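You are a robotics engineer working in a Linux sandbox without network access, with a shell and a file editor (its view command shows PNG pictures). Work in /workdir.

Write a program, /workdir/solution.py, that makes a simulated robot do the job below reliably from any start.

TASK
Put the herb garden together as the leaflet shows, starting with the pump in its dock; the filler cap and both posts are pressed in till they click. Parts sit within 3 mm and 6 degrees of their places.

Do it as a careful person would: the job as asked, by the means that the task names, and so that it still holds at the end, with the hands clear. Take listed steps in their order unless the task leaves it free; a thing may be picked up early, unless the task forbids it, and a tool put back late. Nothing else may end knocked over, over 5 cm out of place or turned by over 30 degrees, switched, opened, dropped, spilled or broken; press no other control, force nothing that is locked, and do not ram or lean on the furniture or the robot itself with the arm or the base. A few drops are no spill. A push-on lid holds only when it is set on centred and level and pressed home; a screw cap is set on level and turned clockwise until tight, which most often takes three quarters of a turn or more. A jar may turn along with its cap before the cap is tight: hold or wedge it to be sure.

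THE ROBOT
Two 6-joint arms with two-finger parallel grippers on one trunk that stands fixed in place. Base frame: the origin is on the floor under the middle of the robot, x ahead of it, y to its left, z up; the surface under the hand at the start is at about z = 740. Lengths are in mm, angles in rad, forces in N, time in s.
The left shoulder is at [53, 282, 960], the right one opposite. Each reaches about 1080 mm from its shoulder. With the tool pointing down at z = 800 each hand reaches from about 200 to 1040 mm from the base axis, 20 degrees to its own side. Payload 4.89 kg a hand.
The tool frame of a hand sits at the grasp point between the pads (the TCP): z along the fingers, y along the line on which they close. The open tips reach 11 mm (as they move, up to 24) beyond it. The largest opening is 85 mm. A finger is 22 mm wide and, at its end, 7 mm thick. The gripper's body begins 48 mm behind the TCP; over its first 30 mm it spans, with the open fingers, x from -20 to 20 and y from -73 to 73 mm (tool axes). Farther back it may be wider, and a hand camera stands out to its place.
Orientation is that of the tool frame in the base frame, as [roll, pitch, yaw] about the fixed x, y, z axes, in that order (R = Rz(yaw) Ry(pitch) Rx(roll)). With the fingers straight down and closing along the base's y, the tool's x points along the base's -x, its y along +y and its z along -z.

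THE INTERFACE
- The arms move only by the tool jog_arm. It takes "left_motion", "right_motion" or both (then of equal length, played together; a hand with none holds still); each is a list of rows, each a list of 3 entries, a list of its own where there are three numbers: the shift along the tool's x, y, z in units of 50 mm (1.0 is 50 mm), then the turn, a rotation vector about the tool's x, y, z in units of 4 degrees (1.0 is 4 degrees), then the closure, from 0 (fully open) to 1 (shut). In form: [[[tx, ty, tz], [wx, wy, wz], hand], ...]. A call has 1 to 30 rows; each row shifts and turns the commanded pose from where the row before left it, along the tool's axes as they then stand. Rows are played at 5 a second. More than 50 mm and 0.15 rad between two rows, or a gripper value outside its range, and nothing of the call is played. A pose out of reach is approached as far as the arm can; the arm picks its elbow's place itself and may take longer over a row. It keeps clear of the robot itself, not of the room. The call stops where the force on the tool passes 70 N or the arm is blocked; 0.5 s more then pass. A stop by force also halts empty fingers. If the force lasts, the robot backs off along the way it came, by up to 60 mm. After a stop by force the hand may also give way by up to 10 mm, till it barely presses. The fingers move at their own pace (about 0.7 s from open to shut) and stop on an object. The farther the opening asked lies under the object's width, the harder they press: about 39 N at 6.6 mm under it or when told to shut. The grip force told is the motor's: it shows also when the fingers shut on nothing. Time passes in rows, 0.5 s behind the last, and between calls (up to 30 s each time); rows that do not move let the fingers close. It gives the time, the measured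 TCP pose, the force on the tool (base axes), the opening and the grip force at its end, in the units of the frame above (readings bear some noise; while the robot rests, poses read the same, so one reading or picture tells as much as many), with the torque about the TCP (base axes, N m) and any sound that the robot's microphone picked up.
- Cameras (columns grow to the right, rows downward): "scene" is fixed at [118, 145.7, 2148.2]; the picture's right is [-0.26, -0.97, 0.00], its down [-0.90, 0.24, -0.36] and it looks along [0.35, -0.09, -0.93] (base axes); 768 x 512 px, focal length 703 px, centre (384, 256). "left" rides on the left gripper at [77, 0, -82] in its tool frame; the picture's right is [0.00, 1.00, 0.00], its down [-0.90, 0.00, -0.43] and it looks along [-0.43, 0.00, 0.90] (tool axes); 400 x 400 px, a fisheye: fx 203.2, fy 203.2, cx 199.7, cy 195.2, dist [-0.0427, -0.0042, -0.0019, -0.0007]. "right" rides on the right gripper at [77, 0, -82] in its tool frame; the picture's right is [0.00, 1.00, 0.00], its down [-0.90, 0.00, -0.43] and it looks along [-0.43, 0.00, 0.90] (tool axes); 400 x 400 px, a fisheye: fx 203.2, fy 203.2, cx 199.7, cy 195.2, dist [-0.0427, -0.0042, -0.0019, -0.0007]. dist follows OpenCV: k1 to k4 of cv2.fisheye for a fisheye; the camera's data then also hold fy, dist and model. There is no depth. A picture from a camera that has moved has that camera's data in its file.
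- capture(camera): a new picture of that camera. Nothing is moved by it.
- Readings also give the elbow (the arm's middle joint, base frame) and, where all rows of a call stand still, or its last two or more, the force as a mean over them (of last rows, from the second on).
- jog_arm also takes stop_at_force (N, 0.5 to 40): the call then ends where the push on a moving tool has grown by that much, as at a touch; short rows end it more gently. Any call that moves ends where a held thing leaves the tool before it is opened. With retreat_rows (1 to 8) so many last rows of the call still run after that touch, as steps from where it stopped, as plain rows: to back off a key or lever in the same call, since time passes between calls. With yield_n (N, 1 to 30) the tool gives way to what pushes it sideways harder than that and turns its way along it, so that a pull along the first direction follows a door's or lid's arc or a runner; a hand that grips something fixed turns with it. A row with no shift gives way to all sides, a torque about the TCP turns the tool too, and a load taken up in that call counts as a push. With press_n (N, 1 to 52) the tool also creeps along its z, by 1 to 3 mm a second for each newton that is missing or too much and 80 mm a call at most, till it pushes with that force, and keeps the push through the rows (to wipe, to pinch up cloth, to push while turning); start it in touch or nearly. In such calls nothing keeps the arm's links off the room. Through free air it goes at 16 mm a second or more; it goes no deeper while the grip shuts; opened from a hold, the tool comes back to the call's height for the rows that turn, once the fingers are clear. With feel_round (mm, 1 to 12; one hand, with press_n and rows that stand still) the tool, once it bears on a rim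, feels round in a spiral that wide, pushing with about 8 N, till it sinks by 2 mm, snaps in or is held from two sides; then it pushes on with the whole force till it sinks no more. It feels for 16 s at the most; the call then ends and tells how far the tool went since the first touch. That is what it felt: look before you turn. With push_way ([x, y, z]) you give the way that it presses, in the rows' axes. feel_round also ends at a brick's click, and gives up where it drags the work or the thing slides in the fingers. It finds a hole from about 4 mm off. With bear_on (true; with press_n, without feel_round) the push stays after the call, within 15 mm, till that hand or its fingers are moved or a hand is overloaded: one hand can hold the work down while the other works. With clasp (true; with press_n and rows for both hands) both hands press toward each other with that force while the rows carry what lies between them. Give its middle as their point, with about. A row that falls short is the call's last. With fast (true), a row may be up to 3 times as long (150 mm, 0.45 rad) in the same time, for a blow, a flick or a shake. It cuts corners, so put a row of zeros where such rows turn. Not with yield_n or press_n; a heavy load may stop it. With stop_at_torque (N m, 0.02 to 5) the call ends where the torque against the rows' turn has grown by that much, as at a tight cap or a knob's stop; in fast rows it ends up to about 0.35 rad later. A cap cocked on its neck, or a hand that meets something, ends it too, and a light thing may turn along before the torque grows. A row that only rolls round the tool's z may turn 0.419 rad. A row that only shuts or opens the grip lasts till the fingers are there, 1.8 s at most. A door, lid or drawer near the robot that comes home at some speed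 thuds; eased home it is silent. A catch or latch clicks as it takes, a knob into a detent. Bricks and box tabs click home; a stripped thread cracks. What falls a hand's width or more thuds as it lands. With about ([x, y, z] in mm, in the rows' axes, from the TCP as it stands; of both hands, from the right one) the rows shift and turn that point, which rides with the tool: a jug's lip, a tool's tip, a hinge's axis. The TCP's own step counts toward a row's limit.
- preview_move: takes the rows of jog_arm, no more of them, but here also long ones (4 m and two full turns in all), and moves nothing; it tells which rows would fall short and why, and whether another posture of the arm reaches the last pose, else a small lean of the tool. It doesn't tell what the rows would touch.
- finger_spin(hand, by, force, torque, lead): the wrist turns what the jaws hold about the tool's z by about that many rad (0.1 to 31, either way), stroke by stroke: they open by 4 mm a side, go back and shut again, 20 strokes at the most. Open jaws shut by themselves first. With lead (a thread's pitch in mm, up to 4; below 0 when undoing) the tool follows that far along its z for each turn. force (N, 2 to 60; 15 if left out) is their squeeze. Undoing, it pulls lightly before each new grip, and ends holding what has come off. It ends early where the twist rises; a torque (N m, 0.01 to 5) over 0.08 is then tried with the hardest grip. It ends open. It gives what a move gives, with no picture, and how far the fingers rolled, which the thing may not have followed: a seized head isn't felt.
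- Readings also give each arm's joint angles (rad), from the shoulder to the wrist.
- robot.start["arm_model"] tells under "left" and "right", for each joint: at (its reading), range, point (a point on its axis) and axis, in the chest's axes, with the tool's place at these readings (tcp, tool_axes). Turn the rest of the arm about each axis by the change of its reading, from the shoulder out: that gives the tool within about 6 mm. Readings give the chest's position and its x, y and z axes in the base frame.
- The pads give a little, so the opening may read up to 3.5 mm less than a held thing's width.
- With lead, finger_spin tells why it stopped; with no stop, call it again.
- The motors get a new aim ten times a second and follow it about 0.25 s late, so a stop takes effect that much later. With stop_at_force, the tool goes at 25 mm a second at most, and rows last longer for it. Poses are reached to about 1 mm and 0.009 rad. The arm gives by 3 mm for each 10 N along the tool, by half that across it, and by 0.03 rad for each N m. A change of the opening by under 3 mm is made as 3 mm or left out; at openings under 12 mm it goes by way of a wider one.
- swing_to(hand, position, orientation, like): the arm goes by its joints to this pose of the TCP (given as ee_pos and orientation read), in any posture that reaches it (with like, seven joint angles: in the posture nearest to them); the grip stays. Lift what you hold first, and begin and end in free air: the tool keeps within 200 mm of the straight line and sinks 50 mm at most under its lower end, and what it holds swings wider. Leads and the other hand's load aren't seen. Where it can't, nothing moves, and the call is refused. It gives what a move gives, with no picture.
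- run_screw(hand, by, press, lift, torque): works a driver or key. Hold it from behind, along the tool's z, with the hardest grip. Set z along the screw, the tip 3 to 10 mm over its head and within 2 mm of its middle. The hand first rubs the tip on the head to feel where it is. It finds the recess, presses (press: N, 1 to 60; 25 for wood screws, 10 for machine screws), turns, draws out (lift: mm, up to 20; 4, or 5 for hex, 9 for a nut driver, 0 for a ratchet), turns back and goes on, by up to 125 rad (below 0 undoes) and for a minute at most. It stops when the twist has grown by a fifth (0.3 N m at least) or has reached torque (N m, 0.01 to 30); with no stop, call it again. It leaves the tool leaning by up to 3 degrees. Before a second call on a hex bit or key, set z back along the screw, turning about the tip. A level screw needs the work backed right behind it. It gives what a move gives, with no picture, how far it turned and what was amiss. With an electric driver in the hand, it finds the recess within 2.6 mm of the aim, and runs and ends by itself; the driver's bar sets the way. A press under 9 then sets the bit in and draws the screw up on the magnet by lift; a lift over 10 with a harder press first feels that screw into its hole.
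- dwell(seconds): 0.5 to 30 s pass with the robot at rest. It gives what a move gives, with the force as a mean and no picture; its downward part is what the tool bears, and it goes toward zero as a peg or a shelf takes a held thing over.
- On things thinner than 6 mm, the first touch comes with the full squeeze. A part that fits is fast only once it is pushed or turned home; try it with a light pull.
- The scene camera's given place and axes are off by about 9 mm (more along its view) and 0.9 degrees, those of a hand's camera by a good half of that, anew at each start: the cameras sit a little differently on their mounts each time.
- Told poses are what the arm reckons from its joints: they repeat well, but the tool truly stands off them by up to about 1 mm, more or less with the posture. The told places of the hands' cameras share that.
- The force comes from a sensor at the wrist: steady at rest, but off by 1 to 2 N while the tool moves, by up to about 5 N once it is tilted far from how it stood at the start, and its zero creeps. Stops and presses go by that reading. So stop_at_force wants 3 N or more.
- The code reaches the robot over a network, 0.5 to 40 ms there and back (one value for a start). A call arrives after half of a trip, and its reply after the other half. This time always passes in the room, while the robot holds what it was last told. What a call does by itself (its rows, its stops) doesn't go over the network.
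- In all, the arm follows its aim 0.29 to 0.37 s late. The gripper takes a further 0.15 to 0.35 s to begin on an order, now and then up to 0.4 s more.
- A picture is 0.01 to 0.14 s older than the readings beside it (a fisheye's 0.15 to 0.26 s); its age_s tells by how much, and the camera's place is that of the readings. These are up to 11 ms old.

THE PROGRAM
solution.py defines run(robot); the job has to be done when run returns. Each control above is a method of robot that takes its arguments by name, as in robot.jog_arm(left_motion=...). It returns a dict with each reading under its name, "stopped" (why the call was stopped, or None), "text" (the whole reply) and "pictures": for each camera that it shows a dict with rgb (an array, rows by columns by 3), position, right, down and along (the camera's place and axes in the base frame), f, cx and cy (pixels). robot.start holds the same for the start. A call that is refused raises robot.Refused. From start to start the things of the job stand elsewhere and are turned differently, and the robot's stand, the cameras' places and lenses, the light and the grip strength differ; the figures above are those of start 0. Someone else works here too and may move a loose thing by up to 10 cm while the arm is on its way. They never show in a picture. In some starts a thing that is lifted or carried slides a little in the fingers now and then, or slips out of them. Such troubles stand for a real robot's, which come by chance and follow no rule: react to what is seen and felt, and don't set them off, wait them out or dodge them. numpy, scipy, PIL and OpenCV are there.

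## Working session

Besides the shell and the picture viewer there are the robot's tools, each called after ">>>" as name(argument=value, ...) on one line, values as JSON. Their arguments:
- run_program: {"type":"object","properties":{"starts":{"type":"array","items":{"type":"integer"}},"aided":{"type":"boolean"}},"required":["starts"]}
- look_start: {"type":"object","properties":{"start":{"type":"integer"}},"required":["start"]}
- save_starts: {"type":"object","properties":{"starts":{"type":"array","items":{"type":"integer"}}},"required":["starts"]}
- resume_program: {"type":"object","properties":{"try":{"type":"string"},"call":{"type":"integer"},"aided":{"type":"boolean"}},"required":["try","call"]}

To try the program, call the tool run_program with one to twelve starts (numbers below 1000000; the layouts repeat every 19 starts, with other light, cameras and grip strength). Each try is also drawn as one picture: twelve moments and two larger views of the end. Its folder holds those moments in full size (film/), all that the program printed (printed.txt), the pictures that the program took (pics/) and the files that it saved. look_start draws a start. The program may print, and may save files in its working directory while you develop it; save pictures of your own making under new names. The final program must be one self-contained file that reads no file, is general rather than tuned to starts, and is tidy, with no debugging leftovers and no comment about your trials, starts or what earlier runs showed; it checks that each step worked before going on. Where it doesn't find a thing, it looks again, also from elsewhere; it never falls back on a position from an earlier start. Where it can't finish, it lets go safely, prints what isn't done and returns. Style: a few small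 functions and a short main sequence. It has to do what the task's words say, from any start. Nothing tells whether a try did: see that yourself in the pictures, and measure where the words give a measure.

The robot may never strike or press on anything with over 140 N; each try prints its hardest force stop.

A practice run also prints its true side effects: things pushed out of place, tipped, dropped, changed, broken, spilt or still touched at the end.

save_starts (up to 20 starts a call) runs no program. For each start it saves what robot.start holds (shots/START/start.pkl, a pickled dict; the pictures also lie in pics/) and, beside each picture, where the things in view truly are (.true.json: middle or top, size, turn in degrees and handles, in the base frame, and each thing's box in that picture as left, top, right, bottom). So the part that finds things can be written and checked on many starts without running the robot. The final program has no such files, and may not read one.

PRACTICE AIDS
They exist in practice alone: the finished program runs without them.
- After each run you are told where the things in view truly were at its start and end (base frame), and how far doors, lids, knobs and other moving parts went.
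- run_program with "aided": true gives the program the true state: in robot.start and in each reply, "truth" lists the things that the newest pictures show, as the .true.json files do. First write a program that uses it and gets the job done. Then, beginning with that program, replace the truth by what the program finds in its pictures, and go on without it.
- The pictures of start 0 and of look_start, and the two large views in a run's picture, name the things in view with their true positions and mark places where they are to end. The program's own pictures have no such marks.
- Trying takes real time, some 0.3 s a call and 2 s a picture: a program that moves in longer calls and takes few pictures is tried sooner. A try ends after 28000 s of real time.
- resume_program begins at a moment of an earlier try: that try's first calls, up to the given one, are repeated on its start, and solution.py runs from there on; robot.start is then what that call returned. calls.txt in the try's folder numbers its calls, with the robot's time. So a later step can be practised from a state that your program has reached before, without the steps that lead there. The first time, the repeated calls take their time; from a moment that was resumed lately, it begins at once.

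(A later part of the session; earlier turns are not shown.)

View /tmp/a.png

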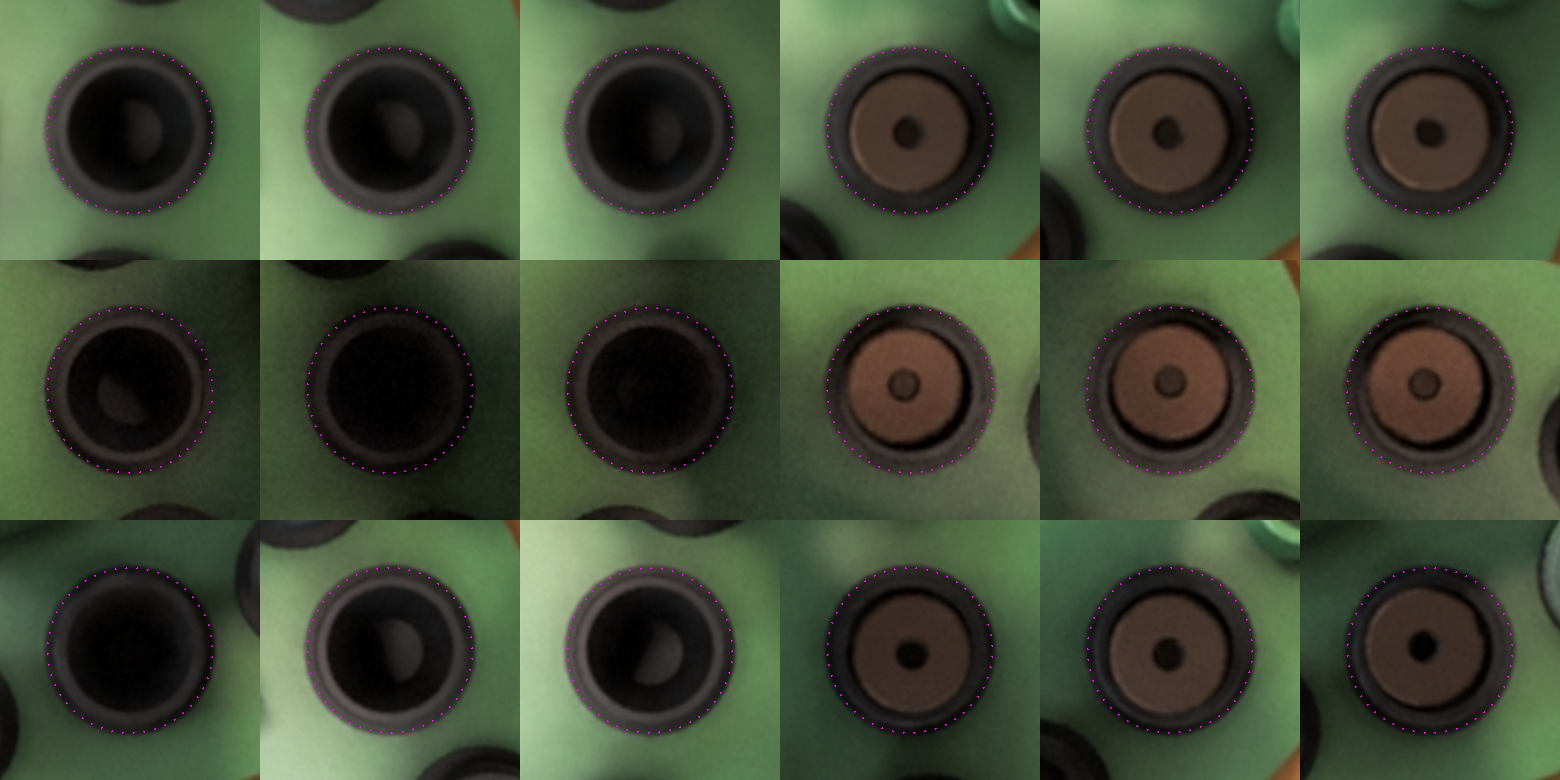

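```bash
cd /workdir && wc -l src/*.py && cat src/a_frames.py src/b_vision.py src/c_hand.py
```

```text
   64 src/a_frames.py
  162 src/b_vision.py
  110 src/c_hand.py
  120 src/d_kit.py
  127 src/e_plan.py
   81 src/e_search.py
  318 src/f_bench.py
  982 total
"""Puts the herb garden together with the two hands and their cameras. Lengths in mm, angles in degrees."""
from contextlib import suppress
from dataclasses import dataclass, field

import cv2
import numpy as np
from numpy.linalg import inv, norm
from scipy.ndimage import gaussian_filter1d, map_coordinates
from scipy.optimize import least_squares
from scipy.spatial.transform import Rotation


class Trouble(Exception):
    """A step did not work out."""


# ---------------------------------------------------------------- poses

def frame(x=0, y=0, z=0, yaw=0, pitch=0, roll=0):
    """A 4 x 4 pose, or a stack of them where the arguments are arrays."""
    values = np.stack(np.broadcast_arrays(x, y, z, yaw, pitch, roll), -1).astype(float)
    flat = values.reshape(-1, 6)
    poses = np.tile(np.eye(4), (len(flat), 1, 1))
    poses[:, :3, :3] = Rotation.from_euler('ZYX', flat[:, 3:], degrees=True).as_matrix()
    poses[:, :3, 3] = flat[:, :3]
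    return poses.reshape(values.shape[:-1] + (4, 4))


def numbers(pose):
    """The arguments of frame that give this pose."""
    (xx, _, _), (xy, _, _), (xz, yz, zz) = pose[:3, :3]
    return np.r_[pose[:3, 3], np.degrees([np.arctan2(xy, xx), np.arctan2(-xz, np.hypot(xx, xy)), np.arctan2(yz, zz)])]


def carry(pose, points):
    """Points given in a pose's own frame, in the frame around it."""
    return points @ np.swapaxes(pose[..., :3, :3], -1, -2) + pose[..., None, :3, 3]


def unit(vectors):
    return vectors / (norm(vectors, axis=-1, keepdims=True) + 1e-9)


def gap(a, b):
    return norm(a[:3, 3] - b[:3, 3])


def angle(a, b):
    """The angle between unit vectors."""
    return np.degrees(np.arccos((a * b).sum(-1).clip(-1, 1)))


def raised(poses, by):
    return frame(z=by) @ poses


def combinations(*axes):
    return [axis.ravel() for axis in np.meshgrid(*axes)]


UP = np.array([0., 0., 1.])
DOWN = frame(pitch=180)  # a tool with its fingers straight down and its camera toward the robot

RANDOM = np.random.default_rng(0)
# ---------------------------------------------------------------- seeing

GREEN, WHITE, BLUE, RED, BLACK, BROWN, PALE = range(7)


def tints(rgb):
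    """One map for each colour, bright where the picture has that colour."""
    r, g, b = rgb.astype(float).transpose(2, 0, 1)
    green = g - (r + b) / 2
    black = -90 * np.log(np.maximum(r, b) + 30)
    brown = np.minimum(3 * (r - g), 150 - r)
    pale = 3 * np.minimum.reduce([g - b, g - r + 15, 0.17 * g - green]) + 0.6 * g
    return np.stack([green, np.minimum(r, b), (b - r) / 2, (r - g) / 2, black, brown, pale])


def edges(colour, rings, hole, screen=(0, 0)):
    """Points on the edges of a solid (or hole) whose corners lie in these level rings.

    A row holds the point, the normals of the two faces that meet there, the solid's colour,
    and the height and radius of a disc that may screen it from view."""
    around, upward = np.roll(rings, -1, 1) - rings, np.diff(rings, axis=0)
    walls = unit(np.cross(around[:-1], upward)) * (-1 if hole else 1)
    lid = np.broadcast_to(UP, walls[:1].shape)
    faces = np.concatenate([-lid, walls, lid])
    groups = [(rings, around, faces[:-1], faces[1:]), (rings[:-1], upward, np.roll(walls, 1, 1), walls)]
    rows = []
    for group in groups[:1 if hole else 2]:
        for start, run, a, b in zip(*(part.reshape(-1, 3) for part in group)):
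            count = int(norm(run) ** 0.6 / 1.6) + 1
            rows += [np.r_[start + run * (i + 0.5) / count, a, b, colour, screen] for i in range(count)]
    return np.array(rows)


def turned(colour, *profile, at=(0, 0), hole=False, screen=(0, 0)):
    """A round solid from pairs of height and radius."""
    turn = np.radians(np.arange(0, 360, 15))
    rings = [np.c_[at[0] + r * np.cos(turn), at[1] + r * np.sin(turn), 0 * turn + z] for z, r in profile]
    return edges(colour, np.array(rings), hole, screen)


def block(colour, length, width, foot, top, at=(0, 0), hole=False):
    corners = np.array([[1, -1], [1, 1], [-1, 1], [-1, -1]]) * (length / 2, width / 2) + at
    return edges(colour, np.array([np.c_[corners, [z] * 4] for z in (foot, top)]), hole)


class View:
    """A picture of a hand's camera, with the hand itself blanked out."""

    def __init__(self, hand, picture):
        self.hand, self.pose, self.lens = hand, hand.pose, picture
        blank = np.full(picture['rgb'].shape[:2], 1, np.uint8)
        cv2.circle(blank, (round(picture['cx']), round(picture['cy'])), round(picture['f']), 0, -1)
        for *centre, radius in gripper(hand.width):
            seen = carry(inv(hand.mount), np.array([centre]))
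            size = picture['f'] * (radius + 4) / norm(seen)
            cv2.circle(blank, tuple(self.pixels(seen)[0].astype(int).tolist()), int(size), 1, -1)
        self.tints = np.where(blank, np.nan, tints(picture['rgb']))

    def camera(self):
        return self.pose @ self.hand.mount

    def pixels(self, points):
        """Where points given in the camera's frame show in the picture."""
        lens, aside = self.lens, norm(points[..., :2], axis=-1, keepdims=True) + 1e-9
        off_axis = np.minimum(np.arctan2(aside, points[..., 2:]), 1.4)
        bent = off_axis * np.polyval([*lens['dist'][::-1], 1], off_axis ** 2)
        return points[..., :2] * bent / aside * (lens['f'], lens['fy']) + (lens['cx'], lens['cy'])

    def tint(self, colours, pixels):
        where = np.broadcast_arrays(colours, pixels[..., 1], pixels[..., 0])
        return map_coordinates(self.tints, where, order=1, cval=np.nan)

    def outline(self, shape, poses):
        """The shape's outline at each pose: the pose's index, the points, their outward directions and colours."""
        eyes = (inv(poses) @ self.camera())[:, :3, 3]
        points, a, b = shape[:, :3], shape[:, 3:6], shape[:, 6:9]
        facing_a, facing_b = (eyes @ n.T - (points * n).sum(1) for n in (a, b))
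        i, k = np.nonzero(facing_a * facing_b < 0)
        sight = eyes[i] - points[k]
        share = (shape[k, 10] - points[k, 2]) / sight[:, 2]
        shows = (share <= 0) | (norm(points[k, :2] + share[:, None] * sight[:, :2], axis=1) >= shape[k, 11])
        i, k = i[shows], k[shows]
        return i, points[k], unit(a[k] * abs(facing_b[i, k, None]) + b[k] * abs(facing_a[i, k, None])), shape[k, 9]


def match(shape, poses, views, probe=2.):
    """For each pose, the share of the shape's outline that shows with the right colour inside."""
    hits, seen, whole = np.zeros((3, len(poses)))
    for view in views:
        i, points, outward, colours = view.outline(shape, poses)
        pairs = points[:, None] + outward[:, None] * np.array([[-probe], [probe]])
        inner, outer = view.tint(colours[:, None], view.pixels(carry((inv(view.camera()) @ poses)[i], pairs))).T
        contrast = np.tanh((inner - outer) / 25)
        hits += np.bincount(i, np.nan_to_num(contrast), len(poses))
        seen += np.bincount(i, np.isfinite(contrast), len(poses))
        whole += np.bincount(i, minlength=len(poses))
    return hits / np.maximum(seen, 0.5 * whole / len(views) + 1)


def trace(shape, pose, view, reach):
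    """Outline points of the shape, the edges seen within reach (pixels) of them, and the directions across."""
    _, points, outward, colours = view.outline(shape, pose[None])
    placed = inv(view.camera()) @ pose
    expected = view.pixels(carry(placed, points))
    across = unit(view.pixels(carry(placed, points + outward)) - expected)
    steps = np.arange(-reach - 1.5, reach + 1.6, 0.1)
    profiles = view.tint(colours[:, None], expected[:, None] + across[:, None] * steps[:, None])
    slopes = np.nan_to_num(-10 * gaussian_filter1d(profiles, 7, axis=1, order=1, mode='nearest'))
    offsets = steps[slopes.argmax(1)]
    good = (abs(offsets) < reach) & (slopes.max(1) > 3) & np.isfinite(profiles).all(1)
    return points[good], (expected + across * offsets[:, None])[good], across[good]


def fit(shape, pose, views, spread, mount_spread=(0,) * 6, reaches=(4, 2.5, 1.5, 1.5)):
    """The pose at which the shape's outline lies on the edges in the views.

    The spreads tell how far the pose and the camera's mount may be off; the mount is corrected too."""
    scale = np.r_[spread, mount_spread, 0.4]
    free, hand = np.nonzero(scale)[0], views[-1].hand
    first, mount, shifts = pose, hand.mount, np.zeros(len(scale))

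    def apply(values):
        shifts[free] = values * scale[free]
        hand.mount = mount @ frame(*shifts[6:12])
        return frame(*shifts[:3]) @ first @ frame(0, 0, 0, *shifts[3:6])

    def misfit(values, traces):
        trial = apply(values)
        return np.concatenate([0.3 * values] + [
            ((view.pixels(carry(inv(view.camera()) @ trial, points)) - found) * across).sum(1) + shifts[12]
            for view, (points, found, across) in zip(views, traces)])

    values = np.zeros(len(free))
    for reach in reaches:
        traces = [trace(shape, pose, view, reach) for view in views]
        values = least_squares(misfit, values, args=(traces,), loss='cauchy', f_scale=0.25 * reach, max_nfev=20).x
        pose = apply(values)
    return pose


def thinned(shape, count):
    return shape[RANDOM.permutation(len(shape))[:count]]


def peaks(shape, poses, views, probe, count, apart):
    """Those of the poses that match best, at some distance from one another."""
    shape, best = thinned(shape, 250), []
    scores = np.concatenate([match(shape, poses[i:i + 3000], views, probe) for i in range(0, len(poses), 3000)])
    while len(best) < count and scores.max() > 0:
        best.append(poses[scores.argmax()])
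        scores[norm(poses[:, :3, 3] - best[-1][:3, 3], axis=1) < apart] = 0
    return best


def climb(shape, pose, views, spread):
    """A pose near the given one that matches better, found by ever finer random trials."""
    shape, middle = thinned(shape, 500), shape[:, :3].mean(0)
    for share in np.geomspace(1, 0.2, 8):
        shifts = np.vstack([np.zeros(6), RANDOM.normal(size=(120, 6)) * spread * share]).T
        trials = frame(*shifts[:3]) @ pose @ frame(*middle, *shifts[3:]) @ frame(*-middle)
        pose = trials[match(shape, trials, views, 1.5 + 0.7 * share * spread[0]).argmax()]
    return pose
# ---------------------------------------------------------------- the hands

def tip(opening):
    """How far the finger tips reach beyond the TCP."""
    return np.sqrt(57.15 ** 2 - (opening / 2 - 5.4) ** 2) - 32.85


def gripper(opening):
    """Balls (centre and radius, in the tool's frame) that fill the fingers and the palm."""
    side, end = opening / 2, tip(opening)
    pads = [(x, side + 4, end - back, 4) for x in (-7, 0, 7) for back in (4, 12, 22, 33)]
    links = [(side + 7, end - 14), (side + 12, end - 27), (side + 17, end - 39), (side + 23, end - 51),
             (side + 7, end - 45), (side / 2 + 10, end / 2 - 61), (side / 2 + 40, end - 67)]
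    palm = [(x, y, -82, 20) for x in (-19, 19) for y in (8, 26)]
    balls = np.array(pads + [(x, y, z, 8) for x in (-6, 6) for y, z in links] + palm)
    return np.vstack([balls, balls * (1, -1, 1, 1)])


class Hand:
    """One arm with its gripper and camera."""

    def __init__(self, robot, side):
        self.robot, self.side, self.out = robot, side, 1 if side == 'left' else -1
        self.read(robot.start)
        self.aim, self.opening = self.pose, 85
        self.held, self.hold = None, None  # the thing in the fingers and its pose in the tool's frame
        self.clicked = False
        self.rest = frame(400, 290 * self.out, 1060) @ DOWN
        picture = robot.start['pictures'][side]
        camera = frame(*picture['position'])
        camera[:3, :3] = Rotation.from_matrix(np.c_[picture['right'], picture['down'], picture['along']]).as_matrix()
        self.mount = inv(self.pose) @ camera

    def read(self, reply):
        roll, pitch, yaw = np.degrees(reply[self.side + '_orientation'])
        self.pose = frame(*reply[self.side + '_ee_pos'], yaw, pitch, roll)
        self.width, self.force = reply[self.side + '_grip_width'], np.array(reply[self.side + '_force'])
        self.reply = reply

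    def play(self, poses, **options):
        """Runs through the poses, one a row, and tells whether the call was stopped."""
        rows = []
        for last, pose in zip([self.aim, *poses], poses):
            step = inv(last) @ pose
            turn = Rotation.from_matrix(step[:3, :3]).as_rotvec(degrees=True)
            rows.append([list(step[:3, 3] / 50), list(turn / 4), 1 - self.opening / 85])
        try:
            self.read(self.robot.jog_arm(**{self.side + '_motion': rows}, **options))
        except self.robot.Refused as refusal:
            raise Trouble(f'the {self.side} arm refused to move: {refusal}') from refusal
        stopped, lag = self.reply['stopped'], numbers(inv(poses[-1]) @ self.pose)
        self.aim = poses[-1] @ frame(*lag * (1 if stopped or norm(lag) > 3 else 0.3))
        self.clicked |= 'snap' in str(self.reply.get('heard'))
        if self.held and ('left the tool' in str(stopped) or self.width < self.held.kind.width - 8):
            thing, self.held = self.held, None
            thing.lost = self.pose @ self.hold
            raise Trouble(f'the {thing.kind.name} slipped out of the fingers')
        return stopped

    def posture(self, poses):
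        """For tool poses: balls that fill the arm, the reach to spare, the arm's bearing and the wrist's twist."""
        shoulder, along = np.array([60, 420 * self.out, 960]), poses[:, :3, 2]
        wrist = poses[:, :3, 3] - 242 * along - shoulder
        bearing = np.arctan2(wrist[:, 1], wrist[:, 0]) + self.out * np.arcsin(134 / norm(wrist[:, :2], axis=1).clip(134))
        across = np.c_[-np.sin(bearing), np.cos(bearing), 0 * bearing]
        link = unit(np.cross(along, across))
        joint = wrist - 100 * link + 134 * self.out * across
        span = norm(joint, axis=1, keepdims=True)
        ahead = (span ** 2 + 425 ** 2 - 392 ** 2) / (2 * span)
        elbow = unit(joint) * ahead + np.cross(unit(joint), across) * np.sqrt((425 ** 2 - ahead ** 2).clip(0))
        centres = [wrist + 130 * along, wrist + 65 * along, wrist, wrist - 100 * link, *np.linspace(joint, elbow, 6)]
        twist = np.arctan2(-(link * poses[:, :3, 1]).sum(1), -(link * poses[:, :3, 0]).sum(1))
        return np.stack(centres, 1) + shoulder, 817 - span[:, 0], np.degrees(bearing), np.degrees(twist)

    def angles(self, pose):
        """A tool pose as numbers, with the yaw counted within the wrist's travel."""
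        values = numbers(pose @ DOWN)
        _, _, bearing, twist = self.posture(pose[None])
        values[3] += 360 * np.round((bearing[0] + twist[0] - values[3]) / 360)
        return values

    def path(self, stops, step):
        """Poses at even steps from the present aim through the stops."""
        corners, poses = [self.angles(pose) for pose in [self.aim, *stops]], []
        for a, b in zip(corners, corners[1:]):
            count = int(np.ceil(max(norm(b[:3] - a[:3]) / step, abs(b[3:] - a[3:]).sum() / 7.5)))
            poses += list(frame(*np.linspace(a, b, count + 1).T) @ DOWN)[1:]
        return poses or [stops[-1]]

    def move(self, *stops):
        """Goes through the stops and comes to rest at the last."""
        poses = self.path(stops, 25 if self.held else 40) + [stops[-1]] * 2
        for first in range(0, len(poses), 30):
            if self.play(poses[first:first + 30]):
                raise Trouble(f'the {self.side} arm was stopped: {self.reply["stopped"]}')
        if gap(self.pose, stops[-1]) > 8:
            raise Trouble(f'the {self.side} arm fell short')

    def creep(self, target, step, force):
        """Goes slowly toward the target and tells whether it touched something on the way."""
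        poses = self.path([target], max(step, gap(self.aim, target) / 27))
        return bool(self.play(poses + [target] * 2, stop_at_force=force))

    def grip(self, opening):
        self.opening = min(opening, 85)
        self.play([self.aim])

    def look(self):
        return View(self, self.robot.capture(camera=self.side)['pictures'][self.side])
```

```bash
cd /workdir && cat src/d_kit.py src/e_plan.py
```

```text
# ---------------------------------------------------------------- the kit

TABLE, TRAY = 740, 744
ANY_TURN, HALF_TURN = np.arange(0, 360, 10), np.array([0, 180])


@dataclass(eq=False)
class Kind:
    """A kind of part, described in a frame at the middle of its foot."""
    name: str
    shape: np.ndarray           # what the cameras look for
    bodies: list                # what the hands keep clear of: x, y, half length, half width, height, corner radius
    width: float = 0            # between the fingers
    grip: tuple = (0, 0, 0, 0)  # x, y, height of the finger tips and yaw of the grip
    turns: np.ndarray = None    # the turns that leave the part as it was
    entry: float = 0            # how deep it goes into its seat
    play: float = 0             # a touch up to this far above the seat means that it went in
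    clicks: bool = False
    righting: tuple = ()        # other heights of the finger tips, for when it has fallen over
    rest: float = 0             # the pitch at which it rests safely on the table

    @property
    def round(self):
        return self.turns is ANY_TURN

    @property
    def height(self):
        return max(body[4] for body in self.bodies)

    @property
    def size(self):
        return abs(self.shape[:, :2]).max()


@dataclass(eq=False)
class Step:
    """A step of the leaflet: a part goes into its seat on the base."""
    kind: Kind
    base: Kind
    place: np.ndarray   # of the mate, in the base's frame
    mate: np.ndarray    # the shape that takes the part
    height: float       # of the seated part's foot in the mate's frame


@dataclass(eq=False)
class Thing:
    kind: Kind
    pose: np.ndarray
    step: Step = None           # the step that it has done
    lost: np.ndarray = None     # while its pose is not known: where to look for it
    tried: list = field(default_factory=list)  # the tool poses in which it was to be taken


def round_body(radius, height, x=0, y=0):
    return x, y, radius, radius, height, radius


def walls(length, width, height):
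    x, y = length / 2, width / 2
    return [body for side in (-1, 1) for body in ((0, side * (y - 1.5), x, 1.5, height, 0), (side * (x - 1.5), 0, 1.5, y, height, 0))]


def tray(holders):
    return Kind('tray', block(BLUE, 340, 280, 0, 11), [(0, 0, 170, 140, 4, 0), *walls(340, 280, 11), *holders])


def bore(radius, top):
    return turned(GREEN, (top - 2.5, radius), (top, radius), hole=True)


CELLS = [(x, 22) for x in (-84, -28, 28, 84)]
SOCKETS = [(-134, 22), (134, 22)]
FLOAT_HOLE, FILLER_HOLE, DOCK = (-100, -36), (100, -36), (127, 13)
HOLES = [(cell, 19.3) for cell in CELLS] + [(FLOAT_HOLE, 7.1), (FILLER_HOLE, 12.8)]
PLATE = block(GREEN, 309.6, 132, 9.5, 12)
DOCK_RIM = np.vstack([block(BLUE, 47, 36.3, 7, 16), block(BLUE, 42.5, 32, 7, 16, hole=True)])
TUBE = turned(PALE, *((z, 8) for z in np.linspace(0, 152, 7)), screen=(162, 5))
PINS = np.vstack([turned(BLACK, (164, 4), (178, 4), at=(x, 0)) for x, _ in SOCKETS])

ROOM = Kind('table, leaflet and freezer', None,
            [(0, 0, 600, 600, TABLE, 0), (0, 260, 215, 100, 1060, 0), (855, 190, 300, 410, 1640, 0)])
TRAYS = {'left': tray([round_body(12, 32, x, 107) for x in (10, 75, 135)]),
         'right': tray([round_body(15, 12, x, 0) for x in (-120, -40, 40, 120)])}
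TANK = Kind('tank', np.vstack([block(WHITE, 310, 131.4, 0, 67), block(BLACK, 36, 47, 7, 16, at=DOCK)]),
            [(0, 0, 155, 66, 7, 0), (*DOCK, 18, 23.5, 16, 0), *walls(310, 132, 67)])
PUMP = Kind('pump', np.vstack([block(BLACK, 40, 30, 0, 38)] + 3 * [turned(BLUE, (38, 5), (50, 5))]),
            [(0, 0, 20, 15, 38, 0), round_body(5, 50)], 40, (0, 0, 26, 90), HALF_TURN, entry=10, play=5.5)
DECK = Kind('deck', np.vstack([PLATE] + [turned(GREEN, (9.5, r), (12, r), at=at, hole=True) for at, r in HOLES]),
            [(0, 0, 155, 66, 12, 0), (0, -26, 30, 6, 32, 0)] + [round_body(12.5, 30, *at) for at in SOCKETS],
            12, (0, -26, 16, 0), np.array([0]), entry=9, play=3.5)
BASKET = Kind('basket', np.vstack([turned(BLACK, (47.3, 15.5), (47.4, 15.5)),
                                   turned(BLACK, (36.5, 22.7), (37.5, 22.7), (45.2, 18.5)),
                                   turned(BLACK, (0, 13), (33, 17.5), screen=(37, 22.7))]),
              [round_body(21, 37), round_body(19, 47.5)], 38, (0, 0, 39, 0), ANY_TURN, entry=35, play=15)
PELLET = Kind('pellet', turned(BROWN, (0, 9.3), (51, 13.8)), [round_body(13.5, 54)],
              27, (0, 0, 44, 0), ANY_TURN, entry=45, play=20, righting=(24,))
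DOME = Kind('dome', np.vstack([turned(PALE, (0, 22.7), (25.6, 22.7), (30.2, 19.3), (35, 9)),
                               turned(PALE, (23, 19.7), (23.1, 19.7))]),
            [round_body(23, 35)], 45, (0, 0, 10, 0), ANY_TURN, entry=20, play=5)
CAP = Kind('filler cap', np.vstack([turned(BLUE, (7, 17), (9.5, 17), screen=(25, 9)), turned(BLUE, (9.5, 9), (25, 9))]),
           [round_body(17, 9.5), round_body(9, 25)], 18, (0, 0, 13, 0), ANY_TURN, entry=7, play=5, clicks=True, righting=(11,))
FLOAT = Kind('float stick', np.vstack([turned(WHITE, (0, 6.5), (44, 6.5), screen=(48, 11.5)),
                                       turned(WHITE, (46, 11), (50, 11), screen=(75, 8)),
                                       turned(RED, (50, 7), (81, 7), screen=(48, 11))]),
             [round_body(11, 50), round_body(7, 81)], 14, (0, 0, 60, 0), ANY_TURN, entry=46, play=20, righting=(55,), rest=90)
POST = Kind('post', np.vstack([TUBE[TUBE[:, 2] > 0], turned(BLACK, (152, 4.5), (166, 4.5), screen=(150, 8))]),
            [round_body(8, 166)], 16, (0, 0, 125, 0), ANY_TURN, entry=18, play=12, clicks=True, righting=(60, 90, 120), rest=90)
BAR = Kind('light bar', np.vstack([block(WHITE, 304, 40, 0, 16), block(GREEN, 200, 14, 15.9, 16)]
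                                  + [turned(WHITE, (15, 5.4), (16, 5.4), at=(x, 0), hole=True) for x, _ in SOCKETS]),
           [(0, 0, 152, 20, 16, 0)], 40, (0, 0, 4, 0), HALF_TURN, entry=14, play=4.5)

LOOSE_PARTS = {'left': {PUMP: 1, CAP: 1, FLOAT: 1, POST: 2, BAR: 1}, 'right': {BASKET: 4, PELLET: 4, DOME: 4}}

STEPS = [Step(PUMP, TANK, frame(*DOCK, 0, 90), DOCK_RIM, 7), Step(DECK, TANK, frame(), TANK.shape, 60)]
STEPS += [Step(BASKET, DECK, frame(*cell), bore(19.3, 12), -23) for cell in CELLS]
STEPS += [Step(PELLET, DECK, frame(*cell, -23), bore(22.7, 37.5), 3) for cell in CELLS]
STEPS += [Step(DOME, DECK, frame(*cell, -23), bore(22.7, 37.5), 38.3) for cell in CELLS]
STEPS += [Step(CAP, DECK, frame(*FILLER_HOLE), bore(12.8, 12), 5), Step(FLOAT, DECK, frame(*FLOAT_HOLE), bore(7.1, 12), -33.5)]
STEPS += [Step(POST, DECK, frame(*socket), bore(8.35, 29.4), 12) for socket in SOCKETS[::-1]]
STEPS += [Step(BAR, DECK, frame(0, 22), PINS, 164)]
# ---------------------------------------------------------------- planning

BLOCKED = 1000  # the cost from which a pose can't be taken


def beside(points, body):
    """How far the points, seen from above, lie outside the body."""
    x, y, length, width, _, corner = body
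    beyond = abs(points[..., :2] - (x, y)) - (length - corner, width - corner)
    return norm(beyond.clip(0), axis=-1) + beyond.max(-1).clip(None, 0) - corner


def clearances(things, centres, radii=0):
    """For each set of balls, the least distance to each of the things."""
    result = []
    for thing in things:
        local, least = carry(inv(thing.pose), centres), np.inf
        for body in thing.kind.bodies:
            aside, above = beside(local, body), np.maximum(local[..., 2] - body[4], -local[..., 2])
            distance = np.where((aside > 0) & (above > 0), np.hypot(aside, above), np.maximum(aside, above))
            least = np.minimum(least, (distance - radii).min(-1))
        result.append(least)
    return np.stack(result, -1)


def risk(hand, poses, opening, things, comfort=4, load=np.zeros((0, 3))):
    """How tight these tool poses are, in reach and in room."""
    arm, spare, _, twist = hand.posture(poses)
    balls = np.vstack([gripper(opening), (83, 0, -95, 30), np.c_[load, np.zeros(len(load))]])
    centres = np.concatenate([carry(poses, balls[:, :3]), arm], 1)
    room = clearances(things, centres, np.r_[balls[:, 3], 45, 45, [58] * 8])
    cost = 20 * np.exp(-room.clip(0) / comfort).sum(1) + 20 * np.exp(-spare.clip(0) / 20) + (twist / 110) ** 2
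    excess = np.max([1 - room.min(1), 4 - spare, abs(twist) - 165], 0)
    return cost + (excess > 0) * BLOCKED * (1 + excess / 10)


def overhead(poses, kind):
    """The poses straight above these from which a hand travels with such a part."""
    return raised(poses, np.maximum(kind.entry + 30, 930 - poses[..., 2, 3]))


def work_risk(hand, poses, thing, things):
    """The risk of gripping or releasing the thing at these tool poses and of rising from there."""
    opening = thing.kind.width + 10
    return (risk(hand, poses, opening, things + [thing]) + risk(hand, overhead(poses, thing.kind), opening, things)
            + angle(poses[:, :3, 2], -UP) / 5)


def grasps(thing):
    """Sets of tool poses, in the thing's frame, that grip it; those of a set differ only by a turn about the thing."""
    kind, (x, y, tips, yaw) = thing.kind, thing.kind.grip
    fallen = angle(thing.pose[:3, 2], UP) > 45
    for pitch in sorted(range(-70, 71, 10), key=abs):
        corner = 11 * (np.cos(np.radians(pitch)) + np.sin(np.radians(abs(pitch))))
        outward = fallen * np.sign(pitch) * max(corner + 2 - kind.width / 2, 0)
        for height in fallen and kind.righting or [tips]:
            options = frame(x, y, height + corner, yaw + (kind.turns if kind.round else HALF_TURN))
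            options = options @ frame(outward, pitch=pitch) @ DOWN @ frame(z=11 - tip(kind.width))
            options = options[angle((thing.pose @ options)[:, :3, 2], -UP) < 65]
            if len(options):
                yield options


def release(hand, kind, hold, goal, others):
    """The cost and the best tool pose in which a part, held like this, is at the goal."""
    tools = goal @ frame(yaw=kind.turns) @ inv(hold)
    costs = work_risk(hand, tools, Thing(kind, goal), others)
    return costs.min(), tools[costs.argmin()]


def plan(hands, thing, goal, others):
    """The cost, hand and grasp (in the thing's frame) of the best way to bring the thing to the goal."""
    best = BLOCKED, None, None
    for options in grasps(thing):
        tools = thing.pose @ options
        repeats = sum(10 * np.exp(-2 * norm(tools[:, :3, :3] - tool[:3, :3], axis=(1, 2))) for tool in thing.tried)
        for hand in hands:
            crossing = 12 * (hand.out * thing.pose[1, 3] < hand.out * goal[1, 3] - 50)
            if crossing + angle(options[0, :3, 2], -UP) / 5 > best[0]:
                continue
            costs = crossing + repeats + work_risk(hand, tools, thing, others)
            for i in costs.argsort()[:1 if thing.kind.round else 2]:
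                if costs[i] < best[0]:
                    cost = costs[i] + release(hand, thing.kind, inv(options[i]), goal, others)[0]
                    best = min(best, (cost, hand, options[i]), key=lambda way: way[0])
    return best


def viewpoint(hand, spot, distance, side, like, things):
    """A tool pose, turned much like the given one, whose camera sees the spot from about that far and from that side."""
    heading, lean = numbers(like @ DOWN)[3:5]
    yaw, pitch, aside, farther = combinations(range(-180, 180, 30), range(-40, 21, 10), (5, 15, 25, 35), (0, 20, 45, 80, 130))
    poses = frame(yaw=heading + yaw, pitch=pitch) @ DOWN
    cameras = poses @ hand.mount @ frame(roll=aside)
    poses[:, :3, 3] = spot - cameras[:, :3, 2] * (distance + farther[:, None]) - cameras[:, :3, 3]
    costs = 0.5 * angle(cameras[:, :3, 2], -side) + 0.1 * farther + 0.04 * abs(yaw) + 0.1 * abs(pitch - lean)
    for count in (150, len(poses)):
        best = np.argsort(costs)[:count]
        totals = costs[best] + risk(hand, poses[best], 85, things, 10)
        if totals.min() < costs[best].max():
            break
    if totals.min() >= BLOCKED:
        raise Trouble(f'the {hand.side} camera has no free view')
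    return poses[best[totals.argmin()]]


def route(hand, target, things):
    """Two poses through which the hand and its load get to the target over whatever is in the way."""
    load = np.zeros((0, 3))
    if hand.held:
        points = hand.held.kind.shape[::8, :3]
        load = carry(hand.hold, np.vstack([points, points * (1, 1, 0)]))
    level, best = max(hand.aim[2, 3], target[2, 3]), (np.inf, None)
    for inward in (0, 60, 150, 280):
        for extra in (0, 25, 50, 90, 130, 180):
            if 0.03 * (inward + extra) > best[0]:
                break
            stops = [frame(*inward * unit(hand.rest[:2, 3] - end[:2, 3]), level + extra - end[2, 3]) @ end
                     for end in (hand.aim, target)]
            path = np.array([hand.aim] + hand.path(stops + [target], 15))
            risks = risk(hand, path, max(hand.width, hand.opening), things, 10, load)
            cost = risks.mean() + 0.03 * (inward + extra)
            if cost < best[0] and risks.max() < max(BLOCKED, risks[0] + 50):
                best = cost, stops
    if best[1] is None:
        raise Trouble(f'the {hand.side} hand has no free way')
    return best[1]
```

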